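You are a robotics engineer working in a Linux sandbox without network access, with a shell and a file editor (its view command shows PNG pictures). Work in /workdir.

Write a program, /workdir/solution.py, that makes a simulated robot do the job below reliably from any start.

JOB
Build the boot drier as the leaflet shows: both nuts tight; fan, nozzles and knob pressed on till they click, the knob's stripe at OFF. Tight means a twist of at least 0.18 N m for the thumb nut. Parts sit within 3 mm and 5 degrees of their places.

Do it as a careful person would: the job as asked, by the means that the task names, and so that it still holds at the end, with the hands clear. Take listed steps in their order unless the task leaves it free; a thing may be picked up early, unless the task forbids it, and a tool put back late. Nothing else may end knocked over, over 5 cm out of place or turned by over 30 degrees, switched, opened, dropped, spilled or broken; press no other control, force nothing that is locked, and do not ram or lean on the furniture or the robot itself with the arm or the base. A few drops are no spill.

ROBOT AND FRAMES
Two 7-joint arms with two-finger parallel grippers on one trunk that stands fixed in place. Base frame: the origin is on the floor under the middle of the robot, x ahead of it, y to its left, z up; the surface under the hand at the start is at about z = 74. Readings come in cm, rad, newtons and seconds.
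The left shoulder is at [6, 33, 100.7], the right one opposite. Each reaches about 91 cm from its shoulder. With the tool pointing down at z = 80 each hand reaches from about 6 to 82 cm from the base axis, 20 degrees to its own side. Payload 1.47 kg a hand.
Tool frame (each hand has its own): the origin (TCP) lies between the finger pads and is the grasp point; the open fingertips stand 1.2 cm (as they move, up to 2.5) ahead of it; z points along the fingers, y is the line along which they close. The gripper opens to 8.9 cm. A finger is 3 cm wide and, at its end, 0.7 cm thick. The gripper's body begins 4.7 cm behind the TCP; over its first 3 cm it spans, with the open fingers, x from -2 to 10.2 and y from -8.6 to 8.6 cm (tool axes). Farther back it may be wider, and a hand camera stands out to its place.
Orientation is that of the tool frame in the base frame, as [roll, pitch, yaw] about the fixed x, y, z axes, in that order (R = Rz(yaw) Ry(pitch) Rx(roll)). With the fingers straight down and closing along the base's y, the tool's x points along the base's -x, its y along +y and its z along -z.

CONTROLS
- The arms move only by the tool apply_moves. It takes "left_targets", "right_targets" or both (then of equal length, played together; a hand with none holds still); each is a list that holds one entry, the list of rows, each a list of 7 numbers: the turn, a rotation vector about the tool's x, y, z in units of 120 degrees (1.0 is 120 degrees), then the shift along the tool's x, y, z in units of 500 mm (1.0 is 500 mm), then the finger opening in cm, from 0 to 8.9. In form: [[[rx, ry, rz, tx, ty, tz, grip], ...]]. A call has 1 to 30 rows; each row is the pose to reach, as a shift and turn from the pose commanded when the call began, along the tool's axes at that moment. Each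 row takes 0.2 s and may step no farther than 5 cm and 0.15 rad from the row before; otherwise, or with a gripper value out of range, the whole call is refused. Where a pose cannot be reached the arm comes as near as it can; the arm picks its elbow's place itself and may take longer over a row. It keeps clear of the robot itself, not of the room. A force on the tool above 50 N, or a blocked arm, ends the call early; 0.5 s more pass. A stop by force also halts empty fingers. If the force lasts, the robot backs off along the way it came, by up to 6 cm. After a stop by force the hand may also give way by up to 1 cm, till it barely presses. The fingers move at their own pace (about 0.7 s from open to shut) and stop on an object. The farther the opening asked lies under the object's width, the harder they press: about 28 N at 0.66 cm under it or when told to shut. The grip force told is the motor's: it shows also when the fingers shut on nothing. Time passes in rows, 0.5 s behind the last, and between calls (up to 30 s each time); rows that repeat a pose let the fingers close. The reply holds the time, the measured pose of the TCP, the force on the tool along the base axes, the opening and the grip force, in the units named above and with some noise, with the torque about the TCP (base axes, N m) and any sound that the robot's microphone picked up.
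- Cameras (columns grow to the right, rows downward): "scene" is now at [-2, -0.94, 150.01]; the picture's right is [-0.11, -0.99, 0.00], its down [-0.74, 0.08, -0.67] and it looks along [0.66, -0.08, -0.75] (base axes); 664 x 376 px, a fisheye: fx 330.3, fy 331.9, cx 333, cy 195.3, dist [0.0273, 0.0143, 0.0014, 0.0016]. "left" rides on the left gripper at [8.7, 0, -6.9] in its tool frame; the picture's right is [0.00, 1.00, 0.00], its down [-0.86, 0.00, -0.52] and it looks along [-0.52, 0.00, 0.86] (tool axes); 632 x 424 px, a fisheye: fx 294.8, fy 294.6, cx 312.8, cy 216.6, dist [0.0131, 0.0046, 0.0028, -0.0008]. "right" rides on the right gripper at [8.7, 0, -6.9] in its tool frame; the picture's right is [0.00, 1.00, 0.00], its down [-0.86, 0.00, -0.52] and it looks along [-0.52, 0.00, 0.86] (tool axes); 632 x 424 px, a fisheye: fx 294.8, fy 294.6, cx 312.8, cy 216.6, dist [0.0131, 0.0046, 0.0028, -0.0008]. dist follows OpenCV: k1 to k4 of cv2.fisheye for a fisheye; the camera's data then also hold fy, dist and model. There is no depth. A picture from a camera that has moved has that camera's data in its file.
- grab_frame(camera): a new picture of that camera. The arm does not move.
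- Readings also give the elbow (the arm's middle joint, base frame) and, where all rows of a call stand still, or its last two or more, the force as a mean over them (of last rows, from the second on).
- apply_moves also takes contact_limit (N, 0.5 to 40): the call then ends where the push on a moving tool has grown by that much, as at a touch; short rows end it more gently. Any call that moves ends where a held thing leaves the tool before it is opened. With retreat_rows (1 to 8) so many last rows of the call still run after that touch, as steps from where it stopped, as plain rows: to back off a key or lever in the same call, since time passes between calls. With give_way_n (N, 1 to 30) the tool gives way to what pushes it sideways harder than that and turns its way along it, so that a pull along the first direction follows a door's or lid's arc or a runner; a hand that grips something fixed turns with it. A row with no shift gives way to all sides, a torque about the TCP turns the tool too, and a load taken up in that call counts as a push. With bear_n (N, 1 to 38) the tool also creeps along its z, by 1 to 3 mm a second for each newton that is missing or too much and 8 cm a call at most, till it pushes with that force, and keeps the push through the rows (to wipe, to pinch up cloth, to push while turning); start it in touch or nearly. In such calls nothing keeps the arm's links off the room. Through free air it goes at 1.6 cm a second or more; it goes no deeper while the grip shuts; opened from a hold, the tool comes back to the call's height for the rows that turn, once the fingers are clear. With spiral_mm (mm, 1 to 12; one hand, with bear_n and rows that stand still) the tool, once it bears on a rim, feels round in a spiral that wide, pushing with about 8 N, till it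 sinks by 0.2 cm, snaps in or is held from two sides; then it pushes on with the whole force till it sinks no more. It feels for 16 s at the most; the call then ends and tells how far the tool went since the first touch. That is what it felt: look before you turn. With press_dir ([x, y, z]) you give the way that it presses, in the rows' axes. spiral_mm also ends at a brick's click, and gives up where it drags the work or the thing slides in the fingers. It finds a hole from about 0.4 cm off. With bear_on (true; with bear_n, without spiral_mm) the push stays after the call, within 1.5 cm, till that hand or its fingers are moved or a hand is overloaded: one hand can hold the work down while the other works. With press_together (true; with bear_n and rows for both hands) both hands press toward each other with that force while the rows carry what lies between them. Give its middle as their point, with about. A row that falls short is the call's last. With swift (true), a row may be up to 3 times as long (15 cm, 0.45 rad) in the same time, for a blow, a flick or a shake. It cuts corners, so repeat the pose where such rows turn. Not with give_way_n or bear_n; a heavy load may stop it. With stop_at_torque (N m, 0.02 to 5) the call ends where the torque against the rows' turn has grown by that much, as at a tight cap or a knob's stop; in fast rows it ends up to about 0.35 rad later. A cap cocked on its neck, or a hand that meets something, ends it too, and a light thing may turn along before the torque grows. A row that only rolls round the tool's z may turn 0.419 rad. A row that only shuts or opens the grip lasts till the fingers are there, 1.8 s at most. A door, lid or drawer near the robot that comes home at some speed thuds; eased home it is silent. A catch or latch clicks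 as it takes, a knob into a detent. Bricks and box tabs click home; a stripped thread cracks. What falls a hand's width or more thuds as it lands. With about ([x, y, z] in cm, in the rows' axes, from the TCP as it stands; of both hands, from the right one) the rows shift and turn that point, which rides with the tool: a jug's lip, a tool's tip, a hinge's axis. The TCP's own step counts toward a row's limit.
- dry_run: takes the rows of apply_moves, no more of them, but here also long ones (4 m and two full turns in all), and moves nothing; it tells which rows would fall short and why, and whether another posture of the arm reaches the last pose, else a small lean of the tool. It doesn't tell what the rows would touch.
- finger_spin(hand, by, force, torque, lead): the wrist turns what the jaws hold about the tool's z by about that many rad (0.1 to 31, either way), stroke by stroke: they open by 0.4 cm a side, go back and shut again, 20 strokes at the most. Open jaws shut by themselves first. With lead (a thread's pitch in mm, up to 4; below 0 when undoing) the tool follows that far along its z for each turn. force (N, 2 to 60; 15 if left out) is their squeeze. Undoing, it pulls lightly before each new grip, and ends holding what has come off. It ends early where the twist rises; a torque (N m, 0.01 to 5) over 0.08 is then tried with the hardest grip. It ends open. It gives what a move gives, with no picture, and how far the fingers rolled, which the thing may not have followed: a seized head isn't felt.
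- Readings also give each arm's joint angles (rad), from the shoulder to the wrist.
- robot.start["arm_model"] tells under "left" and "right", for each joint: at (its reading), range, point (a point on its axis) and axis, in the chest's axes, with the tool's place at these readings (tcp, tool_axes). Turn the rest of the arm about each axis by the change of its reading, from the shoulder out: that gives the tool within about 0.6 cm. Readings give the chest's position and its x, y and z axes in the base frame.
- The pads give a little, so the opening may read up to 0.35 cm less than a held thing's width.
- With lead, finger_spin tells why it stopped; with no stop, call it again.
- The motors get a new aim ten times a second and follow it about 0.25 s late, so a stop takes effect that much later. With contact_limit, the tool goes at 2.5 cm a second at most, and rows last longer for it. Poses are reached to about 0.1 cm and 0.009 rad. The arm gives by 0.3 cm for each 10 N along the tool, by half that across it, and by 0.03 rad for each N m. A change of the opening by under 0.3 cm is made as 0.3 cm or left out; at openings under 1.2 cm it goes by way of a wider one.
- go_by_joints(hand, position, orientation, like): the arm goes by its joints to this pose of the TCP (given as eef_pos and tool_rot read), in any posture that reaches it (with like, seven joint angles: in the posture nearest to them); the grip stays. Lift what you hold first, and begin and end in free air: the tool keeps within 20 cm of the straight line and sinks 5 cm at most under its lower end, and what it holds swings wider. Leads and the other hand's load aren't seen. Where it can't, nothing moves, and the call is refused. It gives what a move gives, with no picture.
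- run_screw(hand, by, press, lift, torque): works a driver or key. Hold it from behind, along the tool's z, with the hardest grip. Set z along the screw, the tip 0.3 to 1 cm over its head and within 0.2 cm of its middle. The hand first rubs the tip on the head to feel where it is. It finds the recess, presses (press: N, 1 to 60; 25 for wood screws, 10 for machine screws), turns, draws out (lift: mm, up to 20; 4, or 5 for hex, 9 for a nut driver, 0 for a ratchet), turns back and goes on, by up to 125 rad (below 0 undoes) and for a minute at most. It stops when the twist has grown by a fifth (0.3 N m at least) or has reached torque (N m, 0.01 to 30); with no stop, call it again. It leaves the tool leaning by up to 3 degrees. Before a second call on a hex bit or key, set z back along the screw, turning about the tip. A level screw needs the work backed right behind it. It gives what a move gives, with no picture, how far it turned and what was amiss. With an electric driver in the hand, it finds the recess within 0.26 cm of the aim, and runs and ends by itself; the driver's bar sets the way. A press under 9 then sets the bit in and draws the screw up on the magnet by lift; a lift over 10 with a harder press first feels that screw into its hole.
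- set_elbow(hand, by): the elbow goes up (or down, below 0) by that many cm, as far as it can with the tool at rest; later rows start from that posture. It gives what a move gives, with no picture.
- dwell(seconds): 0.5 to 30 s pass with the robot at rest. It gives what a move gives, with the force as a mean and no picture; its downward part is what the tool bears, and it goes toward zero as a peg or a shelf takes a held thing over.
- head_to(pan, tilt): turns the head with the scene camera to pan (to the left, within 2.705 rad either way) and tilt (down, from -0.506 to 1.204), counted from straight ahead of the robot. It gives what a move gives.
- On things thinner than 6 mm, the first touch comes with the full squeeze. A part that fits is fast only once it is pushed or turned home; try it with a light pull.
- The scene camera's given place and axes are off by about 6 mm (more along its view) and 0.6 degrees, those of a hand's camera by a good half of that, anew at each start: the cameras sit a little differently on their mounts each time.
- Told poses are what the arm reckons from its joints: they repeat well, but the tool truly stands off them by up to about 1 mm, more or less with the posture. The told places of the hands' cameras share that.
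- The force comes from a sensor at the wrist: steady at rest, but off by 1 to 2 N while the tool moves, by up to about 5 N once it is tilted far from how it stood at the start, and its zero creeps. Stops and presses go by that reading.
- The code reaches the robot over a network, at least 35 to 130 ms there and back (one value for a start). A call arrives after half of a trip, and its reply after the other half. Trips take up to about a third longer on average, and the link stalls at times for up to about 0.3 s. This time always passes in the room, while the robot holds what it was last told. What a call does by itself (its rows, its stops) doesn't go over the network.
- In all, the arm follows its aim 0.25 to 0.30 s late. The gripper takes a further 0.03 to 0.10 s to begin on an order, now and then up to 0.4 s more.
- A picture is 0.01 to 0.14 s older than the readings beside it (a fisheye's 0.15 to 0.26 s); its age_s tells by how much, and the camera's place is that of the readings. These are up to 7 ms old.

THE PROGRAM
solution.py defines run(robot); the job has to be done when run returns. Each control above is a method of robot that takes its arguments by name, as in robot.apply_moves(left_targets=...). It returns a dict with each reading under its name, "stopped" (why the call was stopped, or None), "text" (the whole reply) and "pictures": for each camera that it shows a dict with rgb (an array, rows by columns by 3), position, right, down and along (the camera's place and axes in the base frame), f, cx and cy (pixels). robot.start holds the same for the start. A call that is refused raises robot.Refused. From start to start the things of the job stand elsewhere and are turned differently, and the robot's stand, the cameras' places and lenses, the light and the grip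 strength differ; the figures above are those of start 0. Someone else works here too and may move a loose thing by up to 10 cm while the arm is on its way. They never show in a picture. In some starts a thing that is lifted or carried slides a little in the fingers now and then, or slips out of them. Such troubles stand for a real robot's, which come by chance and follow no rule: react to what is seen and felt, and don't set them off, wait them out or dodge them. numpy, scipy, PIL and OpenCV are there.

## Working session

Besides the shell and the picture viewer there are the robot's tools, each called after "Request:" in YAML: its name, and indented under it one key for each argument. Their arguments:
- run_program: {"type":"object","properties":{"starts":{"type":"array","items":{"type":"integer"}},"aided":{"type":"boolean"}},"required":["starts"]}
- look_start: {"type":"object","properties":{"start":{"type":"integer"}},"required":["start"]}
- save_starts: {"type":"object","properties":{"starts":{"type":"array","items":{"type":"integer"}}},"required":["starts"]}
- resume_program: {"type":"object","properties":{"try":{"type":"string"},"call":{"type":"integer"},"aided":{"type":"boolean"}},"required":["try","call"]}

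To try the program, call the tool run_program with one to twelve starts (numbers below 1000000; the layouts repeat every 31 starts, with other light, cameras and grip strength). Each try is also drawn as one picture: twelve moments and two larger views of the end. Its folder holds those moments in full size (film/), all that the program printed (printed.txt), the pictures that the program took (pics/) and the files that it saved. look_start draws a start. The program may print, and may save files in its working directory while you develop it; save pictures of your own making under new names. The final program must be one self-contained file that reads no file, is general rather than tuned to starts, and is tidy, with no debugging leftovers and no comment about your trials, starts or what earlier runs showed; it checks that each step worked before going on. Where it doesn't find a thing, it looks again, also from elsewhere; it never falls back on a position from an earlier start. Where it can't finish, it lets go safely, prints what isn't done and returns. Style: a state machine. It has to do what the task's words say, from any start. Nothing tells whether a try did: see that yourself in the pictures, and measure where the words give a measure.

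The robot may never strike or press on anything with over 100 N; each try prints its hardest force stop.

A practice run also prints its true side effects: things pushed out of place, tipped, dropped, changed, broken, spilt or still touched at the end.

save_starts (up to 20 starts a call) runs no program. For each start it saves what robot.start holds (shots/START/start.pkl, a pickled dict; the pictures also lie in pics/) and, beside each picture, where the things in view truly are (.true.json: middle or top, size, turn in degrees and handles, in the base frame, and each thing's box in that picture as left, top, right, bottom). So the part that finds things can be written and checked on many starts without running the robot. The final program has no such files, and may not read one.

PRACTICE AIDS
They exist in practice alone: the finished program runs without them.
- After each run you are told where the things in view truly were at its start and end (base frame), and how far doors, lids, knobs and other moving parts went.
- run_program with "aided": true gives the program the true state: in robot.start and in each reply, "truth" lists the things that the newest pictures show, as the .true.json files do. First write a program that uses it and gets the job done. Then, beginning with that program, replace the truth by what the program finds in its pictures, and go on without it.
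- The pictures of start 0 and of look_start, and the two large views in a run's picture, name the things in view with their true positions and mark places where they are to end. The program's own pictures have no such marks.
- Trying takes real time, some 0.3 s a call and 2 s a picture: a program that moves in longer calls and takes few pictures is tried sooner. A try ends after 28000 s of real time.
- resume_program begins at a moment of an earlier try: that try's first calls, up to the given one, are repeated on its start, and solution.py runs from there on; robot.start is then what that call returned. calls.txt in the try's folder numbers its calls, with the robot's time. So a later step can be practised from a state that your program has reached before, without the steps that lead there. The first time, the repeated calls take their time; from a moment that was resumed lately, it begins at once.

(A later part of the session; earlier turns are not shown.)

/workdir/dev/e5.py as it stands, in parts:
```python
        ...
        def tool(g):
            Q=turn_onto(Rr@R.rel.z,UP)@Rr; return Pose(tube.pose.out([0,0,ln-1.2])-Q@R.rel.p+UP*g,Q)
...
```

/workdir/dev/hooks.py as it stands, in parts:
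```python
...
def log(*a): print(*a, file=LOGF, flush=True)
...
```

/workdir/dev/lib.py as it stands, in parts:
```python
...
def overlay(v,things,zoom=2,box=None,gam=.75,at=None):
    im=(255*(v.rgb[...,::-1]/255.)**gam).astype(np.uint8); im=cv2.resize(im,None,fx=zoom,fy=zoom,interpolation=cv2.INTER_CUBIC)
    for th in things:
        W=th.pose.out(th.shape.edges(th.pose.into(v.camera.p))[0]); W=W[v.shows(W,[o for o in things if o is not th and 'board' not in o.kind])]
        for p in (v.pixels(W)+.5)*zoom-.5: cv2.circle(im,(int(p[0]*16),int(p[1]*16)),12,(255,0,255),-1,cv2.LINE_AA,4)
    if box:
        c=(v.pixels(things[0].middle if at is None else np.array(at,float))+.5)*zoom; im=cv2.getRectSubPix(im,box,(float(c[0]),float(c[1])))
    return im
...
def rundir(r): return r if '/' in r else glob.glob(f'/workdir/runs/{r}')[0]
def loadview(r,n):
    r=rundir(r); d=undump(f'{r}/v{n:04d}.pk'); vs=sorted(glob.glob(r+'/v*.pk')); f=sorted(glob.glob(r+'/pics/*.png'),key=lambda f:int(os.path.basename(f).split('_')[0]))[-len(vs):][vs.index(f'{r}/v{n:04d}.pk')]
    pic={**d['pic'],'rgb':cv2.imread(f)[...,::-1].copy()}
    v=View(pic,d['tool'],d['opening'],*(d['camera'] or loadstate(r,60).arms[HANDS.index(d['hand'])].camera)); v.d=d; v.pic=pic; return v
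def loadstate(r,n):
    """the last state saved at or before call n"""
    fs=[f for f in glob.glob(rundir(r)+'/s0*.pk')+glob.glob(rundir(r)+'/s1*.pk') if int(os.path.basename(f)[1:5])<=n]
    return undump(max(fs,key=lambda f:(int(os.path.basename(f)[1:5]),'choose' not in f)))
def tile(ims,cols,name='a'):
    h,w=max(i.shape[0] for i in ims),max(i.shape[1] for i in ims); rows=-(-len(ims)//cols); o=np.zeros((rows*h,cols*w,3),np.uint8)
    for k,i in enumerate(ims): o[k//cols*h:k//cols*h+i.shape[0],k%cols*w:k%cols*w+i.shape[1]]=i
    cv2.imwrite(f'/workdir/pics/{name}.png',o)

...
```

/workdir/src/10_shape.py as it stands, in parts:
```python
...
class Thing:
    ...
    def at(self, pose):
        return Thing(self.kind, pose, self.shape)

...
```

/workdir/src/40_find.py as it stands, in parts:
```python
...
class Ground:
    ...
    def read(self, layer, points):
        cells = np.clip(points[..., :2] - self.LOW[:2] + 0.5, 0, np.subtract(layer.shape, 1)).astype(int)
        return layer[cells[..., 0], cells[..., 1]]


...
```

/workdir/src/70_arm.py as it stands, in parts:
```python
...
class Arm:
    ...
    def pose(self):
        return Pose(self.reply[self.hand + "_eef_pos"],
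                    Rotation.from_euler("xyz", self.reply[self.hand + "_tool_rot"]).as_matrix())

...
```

```bash
cd /workdir && cat > dev/lg.sh <<'E'
#!/bin/bash
# lg.sh run [from-call] [lines]
f=$(ls -d /workdir/runs/$1*|head -1)/log.txt
awk -v c=${2:-0} '/^==/{n=$3; sub("#","",n); if(n+0>=c) on=1} on' $f | grep -v "go_by [lr]  p" | grep -v "^        [a-z]" | grep -v " apply [lr]  p" | sed -e "s/; the commanded pose.*//; s/stopped in row \([0-9]*\) (.* hand): the force on the tool changed by as much as was asked/TOUCH\1/; s/'contact_limit': /cl/; s/the [a-z]* tool went since the first touch/went/; s/ cpu .*//; s/ true tilt/ T/; s/stopped in row . (.* hand): //; s/  */ /g" | cut -c1-230 | head -${3:-100}
E
chmod +x dev/lg.sh; dev/lg.sh 014_start5 26 125
```

```text
== inspect #26 38s
 find_again [1.7s] True moved [-0.16 0.02 -0. ] fan [49.33 20.53 76.6 ] tilt 0.0 yaw 72.1 | err [-0.07 0.03 0. ] T 0 yaw 133.0
 build_in [0.7s] fan left tool tilt 0/0 from [49.33 20.53 74.9 ] to [56.4 1.37 75.8 ] SEAT width 1.78 open 3.0 holdcost 0.0 hold p [-0. 0. 4.5]
== pick #31 76s
 confirm [0.1s] True sup [0.73, 0.73] moved [ 0.11 -0.02 0. ] fan [49.44 20.51 76.6 ] tilt 0.0 yaw 147.1 | err [0.04 0.01 0. ] T 0 yaw 133.0
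 #37 89s apply l {cl6} p[49.43 20.51 79.37] F[-0.1 -0.2 0.1] w2.97 
 #39 92s apply l {cl15} p[49.4 20.5 82.4] F[ 0. -0.3 -0.3] w1.79 
== carry #39 92s
 #42 100s apply l {cl8} p[56.43 1.4 83.7 ] F[-0.1 -0.2 -0.2] w1.79 
 refit_load [1.0s] sup 0.66 best 0.67 shift [-0.06 0. 0.02] turn [-0.01 -0.31 -0. ] fan [56.41 1.44 80.92] tilt 0.4 yaw 133.3 | err [0.01 0.04 0.02] T 0 yaw 120.0
 confirm [0.3s] True sup [0.7, 0.7] moved [ 0. -0.12 -0.02] base [53.91 1.32 77.78] tilt 0.0 yaw -91.7 | err [ 0.01 -0.08] T 0 yaw -92.0
 refit_seat [0.3s] sup [0.7, 0.7] goal [56.4 1.25 75.78] moved [ 0. -0.12 -0.02]
 #44 103s apply l {cl6} p[56.45 1.22 82.01] F[-0.1 0. -0.1] w1.79 
 refit_load [1.0s] sup 0.65 best 0.65 shift [-0.01 0. 0.02] turn [-0.01 -0.13 -0. ] fan [56.43 1.24 79.21] tilt 0.1 yaw 133.3 | err [ 0.03 0.04 -0.09] T 0 yaw 120.0
 confirm [0.3s] True sup [0.69, 0.69] moved [ 0.01 0.05 -0.02] base [53.91 1.37 77.78] tilt 0.1 yaw -91.8 | err [ 0.01 -0.03] T 0 yaw -92.0
 refit_seat [0.3s] sup [0.69, 0.69] goal [56.41 1.29 75.78] moved [ 0.01 0.04 -0. ]
 #46 106s apply l {cl6} p[56.41 1.31 81.41] F[ 0. 0. -0.3] w1.79 
== insert #46 106s
 #47 108s apply l {cl3} p[56.41 1.28 80.41] F[-0.2 0. 0.5] w1.79 TOUCH9
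 height [0.0s] 0.13
 #48 115s apply l {'bear_n': 25, 'spiral_mm': 3.5} p[56.23 1.28 80.37] F[-0.9 0.4 1.4] w1.79 {'went': [-0.19, 0.03, -0.01]} it sank and bears again, or is held from two sides
 height [0.0s] 0.09
 height [0.0s] 0.09
== release #48 115s
== verify #50 118s
 confirm [0.3s] True sup [0.69, 0.69] moved [-0.12 -0.04 -0.03] base [53.79 1.33 77.77] tilt 0.1 yaw -91.7 | err [-0.01 -0.07] T 0 yaw -92.0
 seen_height [0.4s] 0.09 sup [0.69, 0.69, 0.74, 0.74, 0.74, 0.48] fan [56.29 1.25 77.47] tilt 0.1 yaw -91.7 | err [ 0.09 -0.05 -0.13] T 0 yaw 121.0
== inspect #51 118s
 find_again [1.6s] True moved [-0.05 0.01 0. ] filter [52.5 35. 77.13] tilt 0.0 yaw 0.2 | err [ 0. -0. 0.03] T 0 yaw 0.0
== inspect #56 126s
 find_again [1.5s] True moved [-0.11 -0.04 -0. ] filter [45.97 34.94 77.13] tilt 0.0 yaw 179.9 | err [-0.03 -0.06 0.03] T 0 yaw 0.0
 build_in [0.6s] filter left tool tilt 0/0 from [52.5 35. 74.9] to [56.47 7.45 74.87] SEAT width 1.4 open 2.6 holdcost 1.2 hold p [-0. -3.5 5.3]
== pick #60 134s
 confirm [0.1s] True sup [0.58, 0.58] moved [-0. 0.05 0.01] filter [52.5 35.05 77.13] tilt 0.0 yaw -179.9 | err [0. 0.05 0.03] T 0 yaw 0.0
 #64 145s apply l {cl6} p[52.54 38.49 80.16] F[-0.1 0.2 0.2] w2.55 
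 #66 148s apply l {cl15} p[52.47 38.49 83.17] F[ 0. 0. -0.5] w1.4 
== carry #66 148s
 #69 153s apply l {cl8} p[59.97 7.29 87.34] F[ 0. 0.1 -0.2] w1.4 
 refit_load [0.6s] sup 0.73 best 0.75 shift [-0.06 0.03 -0.02] turn [ 0. -0.23 0.04] filter [56.47 7.41 84.32] tilt 0.2 yaw 88.0 | err [-0.03 0.01 0.02] T 0 yaw -92.0
 confirm [0.2s] True sup [0.59, 0.59] moved [0.03 0.01 0.01] base [53.82 1.33 77.81] tilt 0.0 yaw -91.6 | err [ 0.02 -0.07] T 0 yaw -92.0
 refit_seat [0.2s] sup [0.59, 0.59] goal [56.49 7.46 74.91] moved [0.02 0.01 0.04]
 #71 156s apply l {cl6} p[60.01 7.32 85.63] F[ 0.2 0.1 -0.3] w1.4 
 refit_load [1.0s] sup 0.73 best 0.73 shift [-0.01 0. 0. ] turn [-0.01 -0.08 -0.03] filter [56.5 7.41 82.61] tilt 0.2 yaw 88.6 | err [0. 0.01 0.01] T 0 yaw -92.0
 confirm [0.3s] True sup [0.59, 0.59] moved [-0.04 0.01 -0. ] base [53.79 1.34 77.8 ] tilt 0.1 yaw -91.6 | err [-0.02 -0.06] T 0 yaw -92.0
 refit_seat [0.3s] sup [0.59, 0.59] goal [56.45 7.47 74.89] moved [-0.04 0.01 -0.02]
 #73 158s apply l {cl6} p[59.91 7.39 84.99] F[ 0. -0.1 -0.2] w1.4 
== insert #73 158s
 #74 165s apply l {cl3} p[59.96 7.39 80.17] F[-0.2 0.2 0.5] w1.4 TOUCH29
 height [0.0s] 0.04
 height [0.0s] 0.04
== release #74 165s
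== verify #76 167s
 confirm [0.4s] True sup [0.56, 0.56] moved [ 0.03 0.03 -0. ] base [53.81 1.37 77.8 ] tilt 0.0 yaw -91.6 | err [ 0.01 -0.04] T 0 yaw -92.0
 seen_height [0.7s] 0.36 sup [0.56, 0.56, 0.54, 0.56, 0.53, 0.51] filter [56.48 7.49 77.12] tilt 0.0 yaw -91.6 | err [-0.02 -0.01 0.02] T 0 yaw -92.0
== inspect #77 167s
 find_again [2.3s] True moved [ 0.12 0. -0.03] filter [56.57 7.48 77.13] tilt 0.0 yaw 88.5 | err [ 0.07 -0.02 0.03] T 0 yaw -92.0
 build_in [0.6s] filter left tool tilt 0/0 from [56.57 7.48 74.9 ] to [56.48 7.49 74.89] SEAT width 1.4 open 2.6 holdcost 1.2 hold p [-0. -3.5 5.3]
== pick #82 177s
 confirm [0.1s] True sup [0.55, 0.55] moved [ 0.03 -0. 0. ] filter [56.6 7.48 77.13] tilt 0.0 yaw 88.6 | err [ 0.1 -0.02 0.03] T 0 yaw -92.0
 #86 186s apply l {cl6} p[60.1 7.41 80.17] F[0.1 0. 0.3] w2.55 
 #88 189s apply l {cl15} p[60.1 7.4 83.23] F[-0.2 -0.2 -0.5] w1.4 
== carry #88 189s
 refit_load [1.0s] sup 0.71 best 0.72 shift [-0.11 -0.03 -0.05] turn [-0.04 -0.08 0.03] filter [56.38 7.55 84.31] tilt 0.1 yaw 88.5 | err [-0.02 0.05 0.01] T 0 yaw -92.0
 confirm [0.4s] True sup [0.61, 0.61] moved [-0.02 0.01 -0.02] base [53.79 1.37 77.78] tilt 0.0 yaw -91.6 | err [-0.01 -0.03] T 0 yaw -92.0
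 refit_seat [0.4s] sup [0.61, 0.61] goal [56.46 7.5 74.88] moved [-0.02 0.01 -0.01]
 #92 195s apply l {cl6} p[60.05 7.38 85.64] F[-0.1 -0.1 -0.4] w1.4 
 refit_load [1.1s] sup 0.71 best 0.71 shift [-0.02 -0. 0.01] turn [-0.01 -0.09 0. ] filter [56.42 7.48 82.62] tilt 0.2 yaw 88.5 | err [ 0.02 -0.02 0.02] T 0 yaw -92.0
 confirm [0.4s] True sup [0.57, 0.57] moved [ 0. -0.03 -0. ] base [53.79 1.35 77.8 ] tilt 0.0 yaw -91.6 | err [-0.01 -0.06] T 0 yaw -92.0
 refit_seat [0.4s] sup [0.57, 0.57] goal [56.47 7.47 74.9 ] moved [ 0.01 -0.03 0.01]
 #94 197s apply l {cl6} p[60.08 7.33 85.01] F[-0.2 -0.2 -0.3] w1.4 
== insert #94 197s
 #95 204s apply l {cl3} p[60.11 7.37 80.19] F[-0.2 -0.1 0.4] w1.4 TOUCH29
 height [0.0s] 0.05
 height [0.0s] 0.05
== release #95 204s
== verify #97 206s
 confirm [0.3s] True sup [0.55, 0.55] moved [ 0.02 0.01 -0.01] base [53.82 1.35 77.79] tilt 0.0 yaw -91.7 | err [ 0.02 -0.05] T 0 yaw -92.0
 seen_height [0.5s] 0.36 sup [0.55, 0.55, 0.55, 0.55, 0.53, 0.51] filter [56.5 7.48 77.11] tilt 0.0 yaw -91.7 | err [-0. -0.02 0.01] T 0 yaw -92.0
== inspect #98 206s
 find_again [1.6s] True moved [ 0.09 0.04 -0.05] filter [56.57 7.51 77.13] tilt 0.0 yaw -91.7 | err [0.07 0.01 0.03] T 0 yaw -92.0
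 build_in [0.6s] filter left tool tilt 0/0 from [56.57 7.51 74.9 ] to [56.5 7.48 74.89] SEAT width 1.4 open 2.6 holdcost 1.2 hold p [-0. -3.5 5.3]
== pick #103 213s
 confirm [0.1s] True sup [0.53, 0.53] moved [ 0.06 -0.01 0. ] filter [56.63 7.5 77.13] tilt 0.0 yaw 88.6 | err [0.13 0. 0.03] T 0 yaw -92.0
 #107 222s apply l {cl6} p[60.06 7.44 80.2 ] F[0.2 0.1 0.3] w2.55 
 #109 226s apply l {cl15} p[60.06 7.45 83.26] F[-0.3 -0.2 -0.2] w1.4 
== carry #109 226s
 refit_load [0.8s] sup 0.73 best 0.75 shift [-0.13 -0.02 -0.02] turn [-0.05 -0.06 -0.1 ] filter [56.3 7.43 84.33] tilt 0.1 yaw 88.6 | err [-0. 0.03 0.03] T 0 yaw -91.0
 confirm [0.3s] True sup [0.6, 0.6] moved [ 0.01 0.01 -0.02] base [53.83 1.37 77.78] tilt 0.0 yaw -91.6 | err [ 0.03 -0.03] T 0 yaw -92.0
 refit_seat [0.3s] sup [0.6, 0.6] goal [56.5 7.5 74.88] moved [ 0. 0.02 -0. ]
 #113 231s apply l {cl6} p[59.96 7.42 85.72] F[-0.1 0. -0.3] w1.4 
 refit_load [1.0s] sup 0.73 best 0.74 shift [-0.03 0. 0.02] turn [-0.04 -0.1 -0.04] filter [56.37 7.51 82.64] tilt 0.2 yaw 88.7 | err [-0.03 0.01 0.04] T 0 yaw -91.0
 confirm [0.4s] True sup [0.59, 0.59] moved [-0.04 -0.02 -0.02] base [53.79 1.35 77.78] tilt 0.0 yaw -91.5 | err [-0.01 -0.05] T 0 yaw -92.0
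 refit_seat [0.4s] sup [0.59, 0.59] goal [56.45 7.48 74.88] moved [-0.05 -0.01 -0. ]
 #115 233s apply l {cl6} p[60. 7.42 85.16] F[ 0. 0. -0.2] w1.4 
== insert #115 233s
 #116 240s apply l {cl3} p[60.07 7.41 80.24] F[-0.2 -0.2 0.6] w1.4 TOUCH29
 height [0.0s] 0.06
 height [0.0s] 0.06
== release #116 240s
== verify #118 243s
 confirm [0.4s] True sup [0.57, 0.57] moved [ 0.02 0.01 -0.03] base [53.81 1.36 77.77] tilt 0.0 yaw -91.5 | err [ 0. -0.04] T 0 yaw -92.0
 seen_height [0.6s] 0.23 sup [0.57, 0.57, 0.54, 0.54, 0.53, 0.51] filter [56.47 7.49 77.1 ] tilt 0.0 yaw -91.5 | err [-0.03 -0.01 -0. ] T 0 yaw -91.0
 build_in [0.3s] filter left tool tilt 0/0 from [45.97 34.94 74.9 ] to [56.14 -4.9 74.88] SEAT width 1.4 open 2.6 holdcost 1.2 hold p [-0. -3.5 5.3]
== pick #119 243s
 confirm [0.1s] True sup [0.54, 0.54] moved [0.04 0.09 0.01] filter [46.01 35.03 77.13] tilt 0.0 yaw -179.9 | err [0.01 0.03 0.03] T 0 yaw 0.0
 #122 251s apply l {cl6} p[46.03 38.51 80.22] F[0. 0.1 0.1] w2.6 
 #124 254s apply l {cl15} p[46.01 38.53 83.22] F[ 0. -0.1 -0.4] w1.4 
== carry #124 254s
 refit_load [1.3s] sup 0.7 best 0.73 shift [-0.06 0.01 -0.02] turn [-0.03 -0.23 -0. ] filter [56.1 -4.94 84.31] tilt 0.3 yaw 88.2 | err [-0. 0.06 0.01] T 0 yaw -92.0
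 confirm [0.4s] True sup [0.6, 0.6] moved [-0.08 -0.07 -0.08] base [53.72 1.29 77.72] tilt 0.1 yaw -91.8 | err [-0.08 -0.12] T 0 yaw -92.0
 refit_seat [0.4s] sup [0.6, 0.6] goal [56.02 -4.99 74.83] moved [-0.12 -0.09 -0.05]
 #128 261s apply l {cl6} p[59.54 -5.08 85.66] F[ 0. 0. -0.2] w1.4 
 refit_load [1.2s] sup 0.71 best 0.71 shift [-0.01 0. 0.01] turn [-0.02 -0.11 -0.03] filter [56. -4.98 82.59] tilt 0.4 yaw 88.5 | err [ 0. 0.02 -0.01] T 0 yaw -92.0
 confirm [0.4s] True sup [0.59, 0.59] moved [ 0.05 0.09 -0.04] base [53.77 1.37 77.76] tilt 0.1 yaw -91.7 | err [-0.03 -0.03] T 0 yaw -92.0
 refit_seat [0.4s] sup [0.59, 0.59] goal [56.08 -4.9 74.87] moved [0.06 0.09 0.04]
 #130 263s apply l {cl6} p[59.63 -4.98 85.12] F[-0.2 -0.1 -0.2] w1.4 
== insert #130 263s
 #131 270s apply l {cl3} p[59.63 -4.98 80.23] F[-0.3 0.2 0.7] w1.4 TOUCH29
 height [0.0s] 0.06
 height [0.0s] 0.06
== release #131 270s
== verify #133 272s
 confirm [0.4s] True sup [0.56, 0.56] moved [ 0.01 0. -0.05] base [53.78 1.38 77.75] tilt 0.1 yaw -91.7 | err [-0.03 -0.03] T 0 yaw -92.0
 seen_height [0.7s] 0.28 sup [0.56, 0.56, 0.5, 0.5, 0.48, 0.47] filter [56.1 -4.89 77.07] tilt 0.1 yaw -91.7 | err [-0. 0.01 -0.03] T 0 yaw -92.0
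== inspect #134 272s
```

```bash
cd /workdir && for s in 9 12 17; do echo "--- $s"; dev/lg.sh 014_start$s 40 30 | grep -v "refit_seat\|confirm\|find_again\|inspect"; done; grep -h -A3 "fan" runs/006_start11/printed.txt | cut -c1-330 | head -30
```

```text
--- 9
== insert #44 97s
 #45 98s apply l {cl3} p[55.56 1.58 81.38] F[-0.2 0.3 0.2] w1.72 TOUCH2
 height [0.0s] 1.05
 #46 100s apply l {'bear_n': 25, 'spiral_mm': 3.5} p[55.54 1.6 80.32] F[ 0. 0.6 -0.7] w1.72 {'went': [-0.05, 0.05, -1.12], 'heard': 'snap'} it sank and bears again, or is held from two sides
 height [0.0s] -0.01
== release #46 100s
== verify #48 103s
 seen_height [0.5s] 0.02 sup [0.68, 0.68, 0.71, 0.71, 0.72, 0.52] fan [55.52 1.54 77.5 ] tilt 0.0 yaw -91.0 | err [-0.08 -0.06 0. ] T 0 yaw -152.0
 build_in [0.6s] filter left tool tilt 0/0 from [47.51 35.02 74.9 ] to [55.63 7.74 74.9 ] SEAT width 1.4 open 2.6 holdcost 1.2 hold p [-0. -3.5 5.3]
== pick #58 119s
 #62 128s apply l {cl6} p[47.48 38.47 80.21] F[ 0.6 0.5 -0.2] w2.57 
 #64 131s apply l {cl15} p[47.5 38.5 83.19] F[ 0.6 0.4 -0.8] w1.39 
== carry #64 131s
 #67 136s apply l {cl8} p[59.17 7.69 87.41] F[ 0.8 0.4 -0.3] w1.39 
 refit_load [1.1s] sup 0.62 best 0.64 shift [ 0. 0.01 -0.04] turn [ 0.02 -0.44 -0.07] filter [55.66 7.75 84.36] tilt 0.4 yaw 89.2 | err [-0.04 -0.05 0.06] T 0 yaw -91.0
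 #69 139s apply l {cl6} p[59.17 7.69 85.63] F[ 0.1 0.2 -0.6] w1.39 
 refit_load [1.0s] sup 0.63 best 0.64 shift [ 0.01 -0. -0.03] turn [ 0. -0.16 0.01] filter [55.68 7.75 82.6 ] tilt 0.4 yaw 88.8 | err [-0.02 -0.05 -0. ] T 0 yaw -91.0
 #71 142s apply l {cl6} p[59.16 7.74 85.1 ] F[ 0.5 0.5 -0.2] w1.39 
== insert #71 142s
 #72 143s apply l {cl3} p[59.12 7.7 84.77] F[ 0.2 0.5 -0.1] w1.39 TOUCH4
--- 12
== insert #44 98s
 #45 100s apply l {cl3} p[51.89 6.1 81.4 ] F[-0.3 0.4 -0.3] w1.71 TOUCH3
 height [0.0s] 1.09
 #46 102s apply l {'bear_n': 25, 'spiral_mm': 3.5} p[51.87 6.13 80.4 ] F[0. 0.1 1.3] w1.71 {'went': [-0.04, 0.04, -0.99]} it sank and bears again, or is held from two sides
 height [0.0s] 0.09
 height [0.0s] 0.09
 #47 110s apply l {'bear_n': 25, 'spiral_mm': 3.5} p[51.57 6.17 80.39] F[0.1 0.4 1.6] w1.71 {'went': [-0.28, 0.04, 0.01]} it sank and bears again, or is held from two sides
 height [0.0s] 0.08
 height [0.0s] 0.08
== release #47 110s
== verify #49 112s
 seen_height [0.4s] 0.10 sup [0.68, 0.68, 0.71, 0.71, 0.71, 0.45] fan [51.7 6.17 77.45] tilt 0.1 yaw -90.6 | err [ 0.1 0.07 -0.15] T 0 yaw -116.0
 build_in [0.6s] filter left tool tilt 15/15 from [35.31 39.45 74.9 ] to [51.64 -0.03 74.85] SEAT width 1.4 open 2.6 holdcost 1.2 hold p [ 0. -3.03 5.24]
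== pick #59 125s
 #63 135s apply l {cl6} p[35.38 36.32 80.11] F[0. 0.6 0.3] w2.55 
 #65 139s apply l {cl15} p[35.39 36.32 83.17] F[ 0. 0.8 -0.4] w1.39 
== carry #65 139s
 refit_load [0.9s] sup 0.48 best 0.49 shift [-0.03 0.02 -0.01] turn [-0.01 -0.19 0.1 ] filter [51.6 -0.11 84.37] tilt 0.2 yaw 89.2 | err [ 0. -0.01 0.07] T 0 yaw 89.0
 #69 147s apply l {cl6} p[54.69 -0.01 85.63] F[0.2 0.2 0.2] w1.39 
 refit_load [0.9s] sup 0.42 best 0.45 shift [-0. -0. -0.] turn [ 0.01 -0.09 0.02] filter [51.6 0.03 82.65] tilt 0.3 yaw 89.2 | err [-0. 0.03 -0.05] T 0 yaw 89.0
--- 17
== survey #40 91s
 take_stock [45.7s] True
 slide [0.1s] NONE
 build_in [0.4s] fan left tool tilt 21/0 from [60.6 -5.23 76.14] to [60.71 -7.55 75.8 ] SEAT width 1.78 open 3.0 holdcost 0.0 hold p [-0. 0. 4.5]
== pick #71 159s
 #76 174s apply l {cl6} p[60.68 -3.77 80.26] F[ 0.2 -0.5 -0.2] w2.95 
 #78 177s apply l {cl15} p[60.59 -3.78 83.32] F[-0.5 0.3 -0.7] w1.73 
== carry #78 177s
 refit_load [0.5s] sup 0.7 best 0.72 shift [-0.04 -0.03 -0.04] turn [ 0.02 -0.12 0. ] fan [60.67 -7.46 80.94] tilt 0.2 yaw 141.1 | err [-0.03 0.04 -0.06] T 1 yaw -108.0
 #81 182s apply l {cl6} p[60.72 -7.66 81.85] F[-0.3 0.4 -0.1] w1.73 
 refit_load [1.0s] sup 0.68 best 0.69 shift [-0.01 0. 0. ] turn [ 0.01 -0.14 0. ] fan [60.68 -7.62 79.09] tilt 0.2 yaw 140.9 | err [-0.02 0.08 -0.01] T 1 yaw -108.0
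 #83 184s apply l {cl6} p[60.63 -7.69 81.3 ] F[-0.2 0.9 -0.4] w1.73 
== insert #83 184s
 #84 185s apply l {cl3} p[60.67 -7.68 81.33] F[0. 0.4 0. ] w1.73 TOUCH3
 height [0.0s] 1.07
 #85 188s apply l {'bear_n': 25, 'spiral_mm': 3.5} p[60.68 -7.62 80.22] F[-0.7 0.7 -0.7] w1.73 {'went': [-0.01, 0.06, -1.07], 'heard': 'snap'} it sank and bears again, or is held from two sides
 height [0.0s] -0.04
== release #85 188s
== verify #87 190s
 seen_height [0.5s] -0.02 sup [0.7, 0.7, 0.75, 0.75, 0.75, 0.53] fan [60.67 -7.67 77.48] tilt 0.0 yaw -84.2 | err [ 0.07 -0.07 -0.02] T 0 yaw -108.0
seen fan 0.6995871218739655 [38.97 21.21 74.9 ] 25.002401906516763
   exact [-0.03 -0.    0.02] [ 0.21 -0.11 -0.17]
   exact [ 0.08  0.04 -0.01] [-0.38  0.29  0.29]
   exact [-0.02 -0.01  0.01] [ 0.21 -0.12 -0.23]
--
inhand fan 0.64 [-0.05 -0.02  4.48] moved [-0.06 -0.02 -0.04] [ 0.04 -1.06  0.  ]
host 0.76 [54.39  2.05 74.  ] [-0.03 -0.02  0.  ] -89.94711933145321
   exact [-0.1   0.02 -0.06] [ 0.02 -0.24 -0.11]
   exact [ 0.04 -0.02  0.07] [ 0.02  0.44 -0.11]
--
inhand fan 0.63 [-0.1  -0.02  4.41] moved [-0.05  0.01 -0.06] [ 0.01 -0.53  0.  ]
host 0.76 [54.39  2.05 74.03] [-0.01  0.    0.02] -89.93036827598812
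   exact [-0.06  0.01 -0.12] [-0.26  0.17  0.4 ]
   exact [-0.08  0.   -0.12] [-0.2  -0.   -0.23]
--
[{'name': 'boot drier base', 'centre': [52.0, 2.0, 77.8], 'size': [23.0, 20.0, 7.6], 'yaw': -90.0, 'tilt': 0, 'foot_top_z': [74.0, 81.6]}, {'name': 'charcoal filter', 'centre': [47.5, 35.0, 77.1], 'size': [1.4, 14.1, 4.5], 'yaw': 0.0, 'tilt': 0, 'foot_top_z': [74.9, 79.4]}, {'name': 'charcoal filter', 'centre': [38.1, 38.3, 77.1
seen filter 0.7865087835176274 [47.37 34.97 74.88] 0.014454962032222586
   exact [ 0.01 -0.03 -0.05] [ 0.   -0.09  0.17]
   exact [ 0.   -0.02  0.05] [ 0.   -0.09  0.17]
```

```bash
cd /workdir && awk '/^== insert #71/{on=1} on' runs/014_start9/log.txt | grep -v "^        [a-z]" | sed -e "s/; the commanded pose.*//; s/  */ /g" | cut -c1-250 | head -60; echo; awk '/^== carry #39|^== pick #3/{on=1} on' runs/014_start17/log.txt | sed -e "s/; the commanded pose.*//; s/  */ /g" | cut -c1-250 | head -16
```

```text
== insert #71 142s cpu 90 wall 429
 #72 143s apply l {'contact_limit': 3} p[59.12 7.7 84.77] F[ 0.2 0.5 -0.1] w1.39 stopped in row 4 (left hand): the force on the tool changed by as much as was asked
 height [0.0s] 4.58
 height [0.0s] 4.58
 #73 162s apply l {'bear_n': 8, 'spiral_mm': 3.5} p[58.33 7.81 80.16] F[-4.2 2.1 12.5] w1.49 {'the left tool went since the first touch': [-0.83, 0.11, -0.07]} 
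 height [0.0s] -0.07
 height [0.0s] -0.07
 height [0.0s] -0.07
== release #73 162s cpu 90 wall 488
 #74 164s apply l p[58.31 7.81 80.16] F[0.7 0.3 0. ] w2.61 
 #75 166s apply l p[58.18 7.99 84.83] F[ 0.2 0. -0.1] w2.61 
!! SNAG the left arm fell short
== recover #75 166s cpu 90 wall 494
 #76 167s apply l {'contact_limit': 10} p[58.13 8.08 87.01] F[0.3 0.5 0. ] w2.61 
== survey #76 167s cpu 90 wall 496
 #77 168s apply l p[58.24 8.09 87.03] F[ 0.2 0.5 -0.2] w8.88 
 #78 171s go_by l p[ 33.37 13.71 107.05] F[ 0.8 0.4 -0.2] w8.88 
 #80 173s go_by l p[ 56.2 13.11 107.06] F[0.7 0.5 0. ] w8.88 
 #82 175s go_by l p[ 58.08 32.88 107.07] F[ 0.8 0.7 -0.1] w8.88 
 #84 177s go_by l p[ 33.06 32.93 107.1 ] F[0.4 0.4 0.2] w8.88 
 #86 179s go_by l p[ 56.26 53.87 107.04] F[0.4 0.4 0. ] w8.88 
 #88 182s go_by l p[ 33.44 53.28 107.09] F[0.8 0.8 0.1] w8.88 
 #90 184s go_by l p[ 37.99 46.03 109.98] F[ 0.6 0.2 -0.1] w8.88 
 #91 186s go_by r p[ 33.33 -13.7 107.06] F[-0.2 -0.6 0.2] w8.88 
 #93 188s go_by r p[ 56.17 -13.08 107.01] F[ 0.1 -0.5 0.1] w8.88 
 #95 190s go_by r p[ 58.14 -32.88 107.06] F[-0.1 -0.8 0.1] w8.88 
 #97 193s go_by r p[ 33.08 -32.97 107.05] F[ 0. -0.9 0.2] w8.88 
 #99 195s go_by r p[ 56.27 -53.9 107.11] F[-0.3 -0.3 1. ] w8.88 
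 #101 197s go_by r p[ 33.33 -53.22 107.07] F[ 0. -0.4 -0.3] w8.88 
 take_stock [74.6s] True
 slide [0.1s] NONE
== inspect #102 197s cpu 167 wall 647
 #103 228s go_by r p[ 38.04 -45.94 110.05] F[-0.3 -0.5 0.2] w8.88 
 #104 230s go_by l p[43.09 33.38 90.45] F[0.4 0.4 0.3] w8.88 
 #106 232s go_by l p[40.54 23.82 90.44] F[0.4 0.2 0.2] w8.88 
 find_again [1.2s] True moved [-0.07 -0.11 -0. ] filter [36.99 29.74 77.13] tilt 0.0 yaw -0.5 | err [-0.01 -0.06 0.03] true tilt 0 yaw 0.0
== inspect #107 232s cpu 169 wall 697
 #108 235s go_by l p[51.56 1.79 90.44] F[0.2 0.7 0.4] w8.88 
 #110 238s go_by l p[56.97 7.9 92.06] F[ 0.3 0.1 -0.2] w8.88 
 find_again [1.5s] True moved [-0.05 0.01 -0. ] filter [55.04 7.85 77.13] tilt 0.0 yaw 88.6 | err [ 0.14 -0.05 0.03] true tilt 0 yaw -91.0
 build_in [0.6s] filter left tool tilt 0/0 from [55.04 7.85 74.9 ] to [55.03 7.88 74.9 ] SEAT width 1.4 open 2.6 holdcost 1.2 hold p [-0. -3.5 5.3]
== pick #111 238s cpu 171 wall 714
 #112 242s apply l p[56.99 7.91 92.07] F[ 0.4 0.3 -0.1] w2.57 
 #113 243s go_by l p[58.57 7.78 85.72] F[0.4 0.2 0.2] w2.57 
 confirm [0.2s] True sup [0.46, 0.46] moved [0.03 0. 0. ] filter [55.07 7.85 77.13] tilt 0.0 yaw 88.8 | err [ 0.17 -0.05 0.03] true tilt 0 yaw -91.0
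 #115 246s apply l {'contact_limit': 6} p[58.51 7.82 80.23] F[0.1 0.1 0.4] w2.57 
 #116 247s apply l p[58.51 7.81 80.23] F[0.3 0. 0.3] w1.39 
 #117 249s apply l {'contact_limit': 15} p[58.5 7.79 83.24] F[ 0.3 0. -0.4] w1.39 
== carry #117 249s cpu 172 wall 734
 #118 250s apply l p[58.48 7.84 87.29] F[ 0.5 0.2 -0.1] w1.39 
 #119 251s go_by l p[58.46 7.82 87.51] F[ 0.3 0.3 -0.6] w1.39 
 refit_load [1.1s] sup 0.61 best 0.64 shift [-0.14 -0.02 -0.08] turn [ 0. -0.34 -0. ] filter [54.89 7.92 84.49] tilt 0.3 yaw 88.3 | err [-0.01 -0.08 0.09] true tilt 0 yaw -92.0
 confirm [0.4s] True sup [0.61, 0.61] moved [-0.1 -0.06 0.05] base [52.26 1.69 77.85] tilt 0.1 yaw -91.6 | err [-0.04 -0.12] true tilt 0 yaw -91.0
 refit_seat [0.4s] sup [0.61, 0.61] goal [54.92 7.81 74.94] moved [-0.1 -0.07 0.04]
 #121 254s apply l {'contact_limit': 6} p[58.45 7.75 85.75] F[ 0.3 0.3 -0.2] w1.39 
 refit_load [1.4s] sup 0.64 best 0.64 shift [-0.02 -0. -0.03] turn [ 0.01 -0.33 -0.02] filter [54.85 7.85 82.76] tilt 0.7 yaw 88.3 | err [-0.05 -0.05 0.16] true tilt 0 yaw -92.0
 confirm [0.4s] True sup [0.55, 0.55] moved [0.07 0. 0.04] base [52.33 1.69 77.84] tilt 0.1 yaw -91.6 | err [ 0.03 -0.11] true tilt 0 yaw -91.0
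 refit_seat [0.4s] sup [0.55, 0.55] goal [55.01 7.82 74.93] moved [ 0.08 0. -0.01]
 #123 257s apply l {'contact_limit': 6} p[58.54 7.79 85.14] F[ 0.3 0.4 -0.4] w1.39 
== insert #123 257s cpu 175 wall 757

== pick #30 73s cpu 68 wall 259
 #31 77s apply r p[54.62 13.58 89.1 ] F[-0.2 0.2 0.7] w2.95 
 #32 78s go_by r p[54.06 12.87 84.93] F[ 0. -0.1 0.5] w2.95 
 confirm [0.1s] True sup [0.72, 0.71] moved [-0.06 0.02 0. ] fan [53.93 12.85 76.6 ] tilt 0.0 yaw -104.1 | err [-0.07 0.15 0. ] true tilt 0 yaw -90.0
 #34 81s apply r {'contact_limit': 6} p[54.01 12.83 79.4 ] F[-0.1 0.1 0.4] w2.95 
 #35 82s apply r p[54.02 12.83 79.43] F[0.2 0. 0.7] w1.8 
 #36 84s apply r {'contact_limit': 15} p[53.97 12.88 82.44] F[ 0. -0.2 -0.2] w1.8 
== carry #36 84s cpu 69 wall 279
 #37 86s apply r p[53.98 12.86 88.45] F[ 0.2 0.1 -0.1] w1.8 
 #38 88s go_by r p[60.86 -7.39 87.78] F[-0.1 -0.2 0.4] w0.0 stopped (right hand): the held thing left the tool
!! SNAG the right arm stopped: stopped (right hand): the held thing left the tool
== recover #38 88s cpu 69 wall 286
 #39 89s apply r p[60.86 -7.38 87.77] F[-0.2 0.1 0. ] w1.19 
 #40 91s apply r {'contact_limit': 10} p[60.82 -7.38 90.76] F[-0.1 0.2 0.3] w1.19 
== survey #40 91s cpu 69 wall 291
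 #41 93s go_by r p[ 38.03 -46.05 109.99] F[0.1 0. 0.5] w1.19 
```

```bash
cd /workdir && grep -n -B7 "!! SNAG" runs/014_start5/log.txt | head -24 | cut -c1-220; cat > /tmp/g.py <<'E'
exec(open('/workdir/dev/lib.py').read())
import re
ims=[]
for r in('014_start5','014_start12'):
    L=open(rundir(r)+'/log.txt').read(); 
    for m in list(re.finditer(r"== recover #(\d+)",L))[:2]:
        n=int(m[1]); v=loadview(r,n); J=loadstate(r,n); ld=v.d['load']
        ims.append(overlay(v,[J.site.base,ld.at(v.tool@ld.pose)],1.5))
tile(ims,2)
E
python3 /tmp/g.py
```

```text
220-      #145 294s apply l {'contact_limit': 15} p[64.98 31.11 81.97] F[ 0.1 -0.1 -2.1] w1.4   
221-== carry #145 294s cpu 108 wall 755
222-      #146 296s apply l  p[62.18 31.23 85.97] F[ 0.   0.2 -1.7] w1.4   
223-      #147 297s go_by l  p[56.3   1.36 87.27] F[-0.1 -0.1 -2. ] w1.4   
224-    refit_load [2.7s] sup 0.63 best 0.63 shift [ 0.01 -0.   -0.01] turn [-0.06  0.06 -0.06] cover [56.31  1.32 85.45] tilt 0.1 yaw 88.8 | err [ 0.11  0.12 -0.05] true tilt 0 yaw -92.0
225-    confirm [0.0s] False sup [0.0, 0.0] moved [0. 0. 0.] base [53.78  1.38 77.8 ] tilt 0.0 yaw -91.7 | err [-0.02 -0.02] true tilt 0 yaw -92.0
226-    refit_seat SNAG the base isn't where it was [0.0, 0.0]
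227:!! SNAG the base isn't where it was
--
283-      #193 405s apply l {'contact_limit': 15} p[65.09 30.99 81.96] F[ 0.   0.2 -2. ] w1.4   
284-== carry #193 405s cpu 175 wall 1026
285-      #194 406s apply l  p[62.26 31.06 86.02] F[-0.2  0.1 -1.9] w1.4   
286-      #195 408s go_by l  p[56.48  1.33 87.46] F[-0.1  0.6 -1.7] w1.4   
287-    refit_load [2.1s] sup 0.63 best 0.63 shift [-0.01 -0.05 -0.03] turn [-0.1   0.06 -0.14] cover [56.49  1.36 85.63] tilt 0.1 yaw 88.9 | err [0.09 0.06 0.03] true tilt 0 yaw -91.0
288-    confirm [0.0s] False sup [0.0, 0.0] moved [0. 0. 0.] base [53.87  1.42 77.8 ] tilt 0.0 yaw -91.7 | err [0.07 0.02] true tilt 0 yaw -92.0
289-    refit_seat SNAG the base isn't where it was [0.0, 0.0]
290:!! SNAG the base isn't where it was
--
346-      #241 510s apply l {'contact_limit': 15} p[65.14 30.92 81.99] F[ 0.   0.1 -1.9] w1.4   
347-== carry #241 510s cpu 223 wall 1263
348-      #242 512s apply l  p[65.16 30.93 88.02] F[ 0.   0.1 -1.8] w1.4   
349-      #243 514s go_by l  p[56.29  1.33 87.35] F[ 0.   0.  -1.7] w1.4   
350-    refit_load [1.5s] sup 0.63 best 0.63 shift [-0.04  0.04 -0.04] turn [-0.15  0.12 -0.13] cover [56.3   1.37 85.5 ] tilt 0.1 yaw 88.5 | err [ 0.   -0.03  0.  ] true tilt 0 yaw -91.0
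351-    confirm [0.0s] False sup [0.0, 0.0] moved [0. 0. 0.] base [53.8   1.38 77.8 ] tilt 0.0 yaw -91.6 | err [ 0.   -0.02] true tilt 0 yaw -92.0
```

View /workdir/pics/a.png

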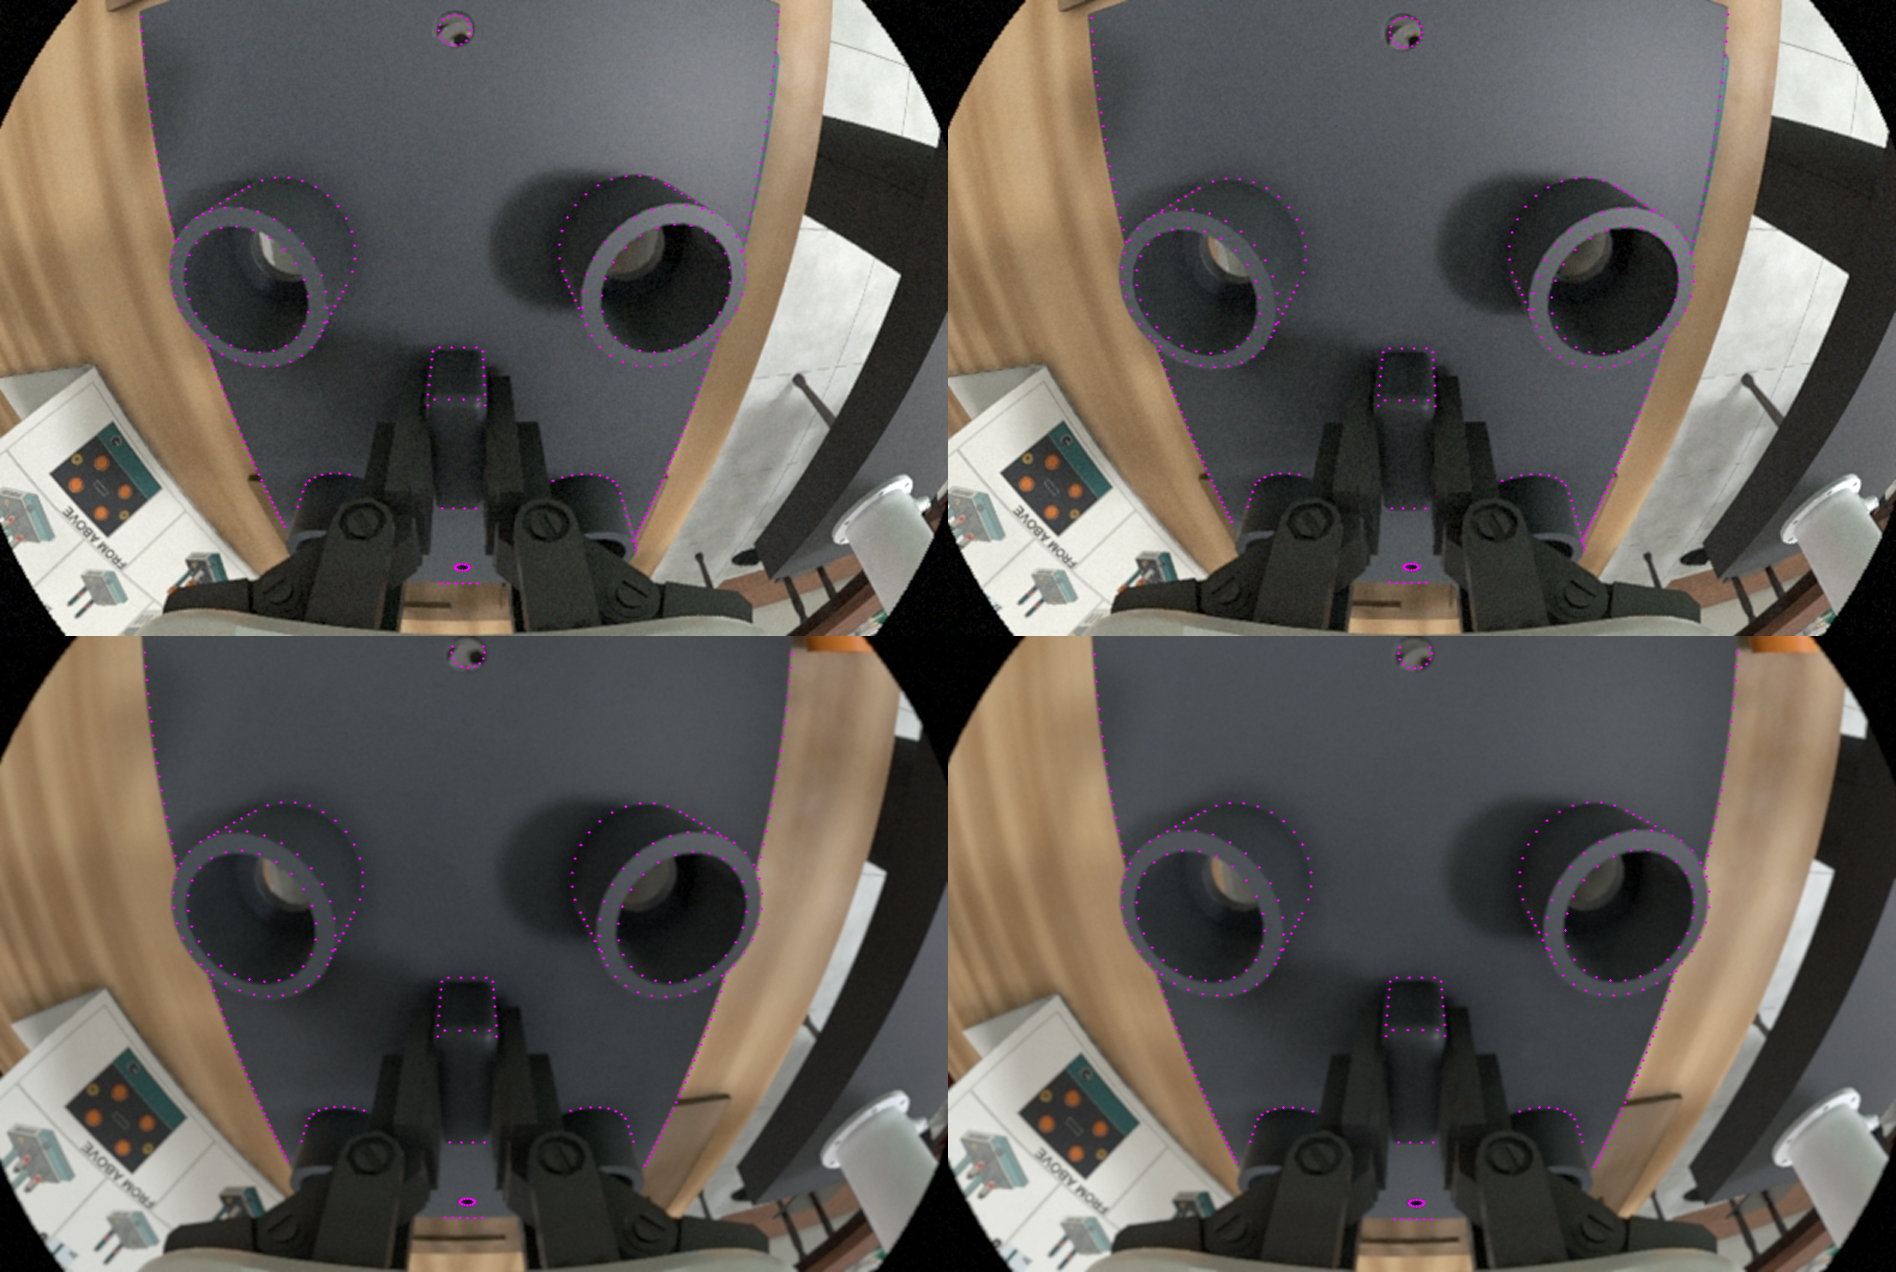

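```bash
cd /workdir && sed -n '44,48p' runs/014_start12/calls.txt && cat > solution.py <<'E'
import numpy as np
def run(robot):
    def go(rows,**o):
        r=robot.apply_moves(left_targets=[[[0,0,0,0,0,z/50,0] for z in rows]],**o)
        print(o,r['time'],r['left_eef_pos'],r['left_contact_force'],r.get('left_mean force'),r['left_gripper_width'],r.get('heard'),r['stopped'])
        return r
    print(robot.start['left_eef_pos'])
    for f in (15,20,25,30,35):
        r=go([0]*10,bear_n=f)
        if r.get('heard'): break
    print(r['text'])
    go([0,0]); go([-.5,-.5]);  go([.5,.5])
E
```

```text
44 98.4 s apply_moves
45 99.7 s apply_moves
46 102.4 s apply_moves
47 109.8 s apply_moves
48 110.8 s apply_moves
```

Request:
resume_program:
  try: "014_start12"
  call: 46

```text
start 12: the program ran to its end; ended at 114 s after 6 calls; force stops 0; side effects: airer fan is still touched; picture: runs/015_start12/film.png
truly, at the start (base frame, cm): boot drier base middle [49.3, 6.1, 77.8], turned -91.0 degrees; charcoal filter middle [31.2, 38.6, 77.1], turned -10.0 degrees; charcoal filter middle [35.3, 39.4, 77.1], turned 2.0 degrees; drier cover middle [56.7, 31.9, 77.1], turned -89.0 degrees; short air tube middle [52.0, -13.5, 80.0], turned -90.0 degrees; long air tube middle [59.0, -13.5, 82.5], turned -90.0 degrees; short air tube middle [57.3, -38.6, 79.1], turned 36.0 degrees; long air tube middle [59.0, -20.5, 82.5], turned -90.0 degrees; fan wheel middle [38.8, 27.2, 76.6], turned -88.0 degrees; thumb nut middle [35.7, -25.2, 75.6], turned 141.0 degrees; thumb nut middle [55.5, -32.1, 75.6], turned 119.0 degrees; air nozzle middle [45.9, -10.4, 76.7], turned -56.0 degrees; air nozzle middle [36.0, -9.8, 76.7], turned 106.0 degrees; air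 nozzle middle [45.1, -17.0, 76.7], turned 137.0 degrees; air nozzle middle [36.4, -17.0, 76.7], turned 89.0 degrees; timer knob middle [41.3, -36.2, 75.0], turned 64.0 degrees
truly, at the end (base frame, cm): boot drier base middle [49.3, 6.1, 77.8], turned -91.0 degrees; charcoal filter middle [31.2, 38.6, 77.1], turned -10.0 degrees; charcoal filter middle [35.3, 39.4, 77.1], turned 2.0 degrees; drier cover middle [56.7, 31.9, 77.1], turned -89.0 degrees; short air tube middle [52.0, -13.5, 80.0], turned -90.0 degrees; long air tube middle [59.0, -13.5, 82.5], turned -90.0 degrees; short air tube middle [57.3, -38.6, 79.1], turned 36.0 degrees; long air tube middle [59.0, -20.5, 82.5], turned -90.0 degrees; fan wheel middle [51.8, 6.1, 77.5], turned -117.0 degrees; thumb nut middle [35.7, -25.2, 75.6], turned 141.0 degrees; thumb nut middle [55.5, -32.1, 75.6], turned 119.0 degrees; air nozzle middle [45.9, -10.4, 76.7], turned -56.0 degrees; air nozzle middle [36.0, -9.8, 76.7], turned 106.0 degrees; air nozzle middle [45.1, -17.0, 76.7], turned 137.0 degrees; air nozzle middle [36.4, -17.0, 76.7], turned 89.0 degrees; timer knob middle [41.3, -36.2, 75.0], turned 64.0 degrees
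[51.85, 6.15, 80.37]
{'bear_n': 15} 105.0 [51.87, 6.14, 80.35] [-6.1, 3.9, 13.7] [-6.03, 3.92, 13.76] 1.71 None None
{'bear_n': 20} 107.7 [51.87, 6.13, 80.34] [-8.3, 5.3, 19.3] [-8.44, 5.34, 19.08] 1.71 None None
{'bear_n': 25} 110.4 [51.88, 6.09, 80.19] [-12.8, 7.4, 25.6] [-11.34, 6.72, 23.92] 1.71 snap None
time: 110.4
left_eef_pos: [51.88, 6.09, 80.19]
left_tool_rot: [3.141, -0.017, -0.796]
left_contact_force: [-12.8, 7.4, 25.6]
left_mean force: [-11.34, 6.72, 23.92]
left_moment: [0.13, 0.34, 0.01]
left_gripper_width: 1.71
left_grasp_force: 27.8
left_joint angles: [0.517, 0.422, 0.012, 1.998, -0.002, 0.705, -0.267]
left_elbow: [20.58, 24.7, 125.31]
right_eef_pos: [37.95, -45.95, 110.07]
right_tool_rot: [3.138, -0.002, -0.003]
right_contact_force: [-0.1, 0.5, 0.6]
right_mean force: [-0.19, 0.54, 0.54]
right_moment: [-0.07, -0.03, -0.02]
right_gripper_width: 8.87
right_grasp_force: 0.0
right_joint angles: [-0.36, -0.443, -0.017, 2.086, -0.01, 1.497, -0.372]
right_elbow: [-1.29, -30.29, 129.38]
left joints allow a turn about the tool's z of: [3.491, -4.014]
chest position: [-0.07, 0.01, 100.69]
chest axes: [[1.0, 0.0, 0.0007], [0.0, 1.0, -0.0001], [-0.0007, 0.0001, 1.0]]
head pan, tilt: [0.045, 1.049]
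heard: snap
{} 111.5 [51.88, 6.09, 80.19] [-12.5, 7.2, 25.3] [-12.77, 7.21, 25.46] 1.71 None None
{} 112.5 [51.88, 6.09, 80.19] [-6.8, 4.4, 15.8] None 1.71 None None
{} 113.6 [51.88, 6.09, 80.19] [-10.3, 6.5, 23.2] None 1.71 None None
```

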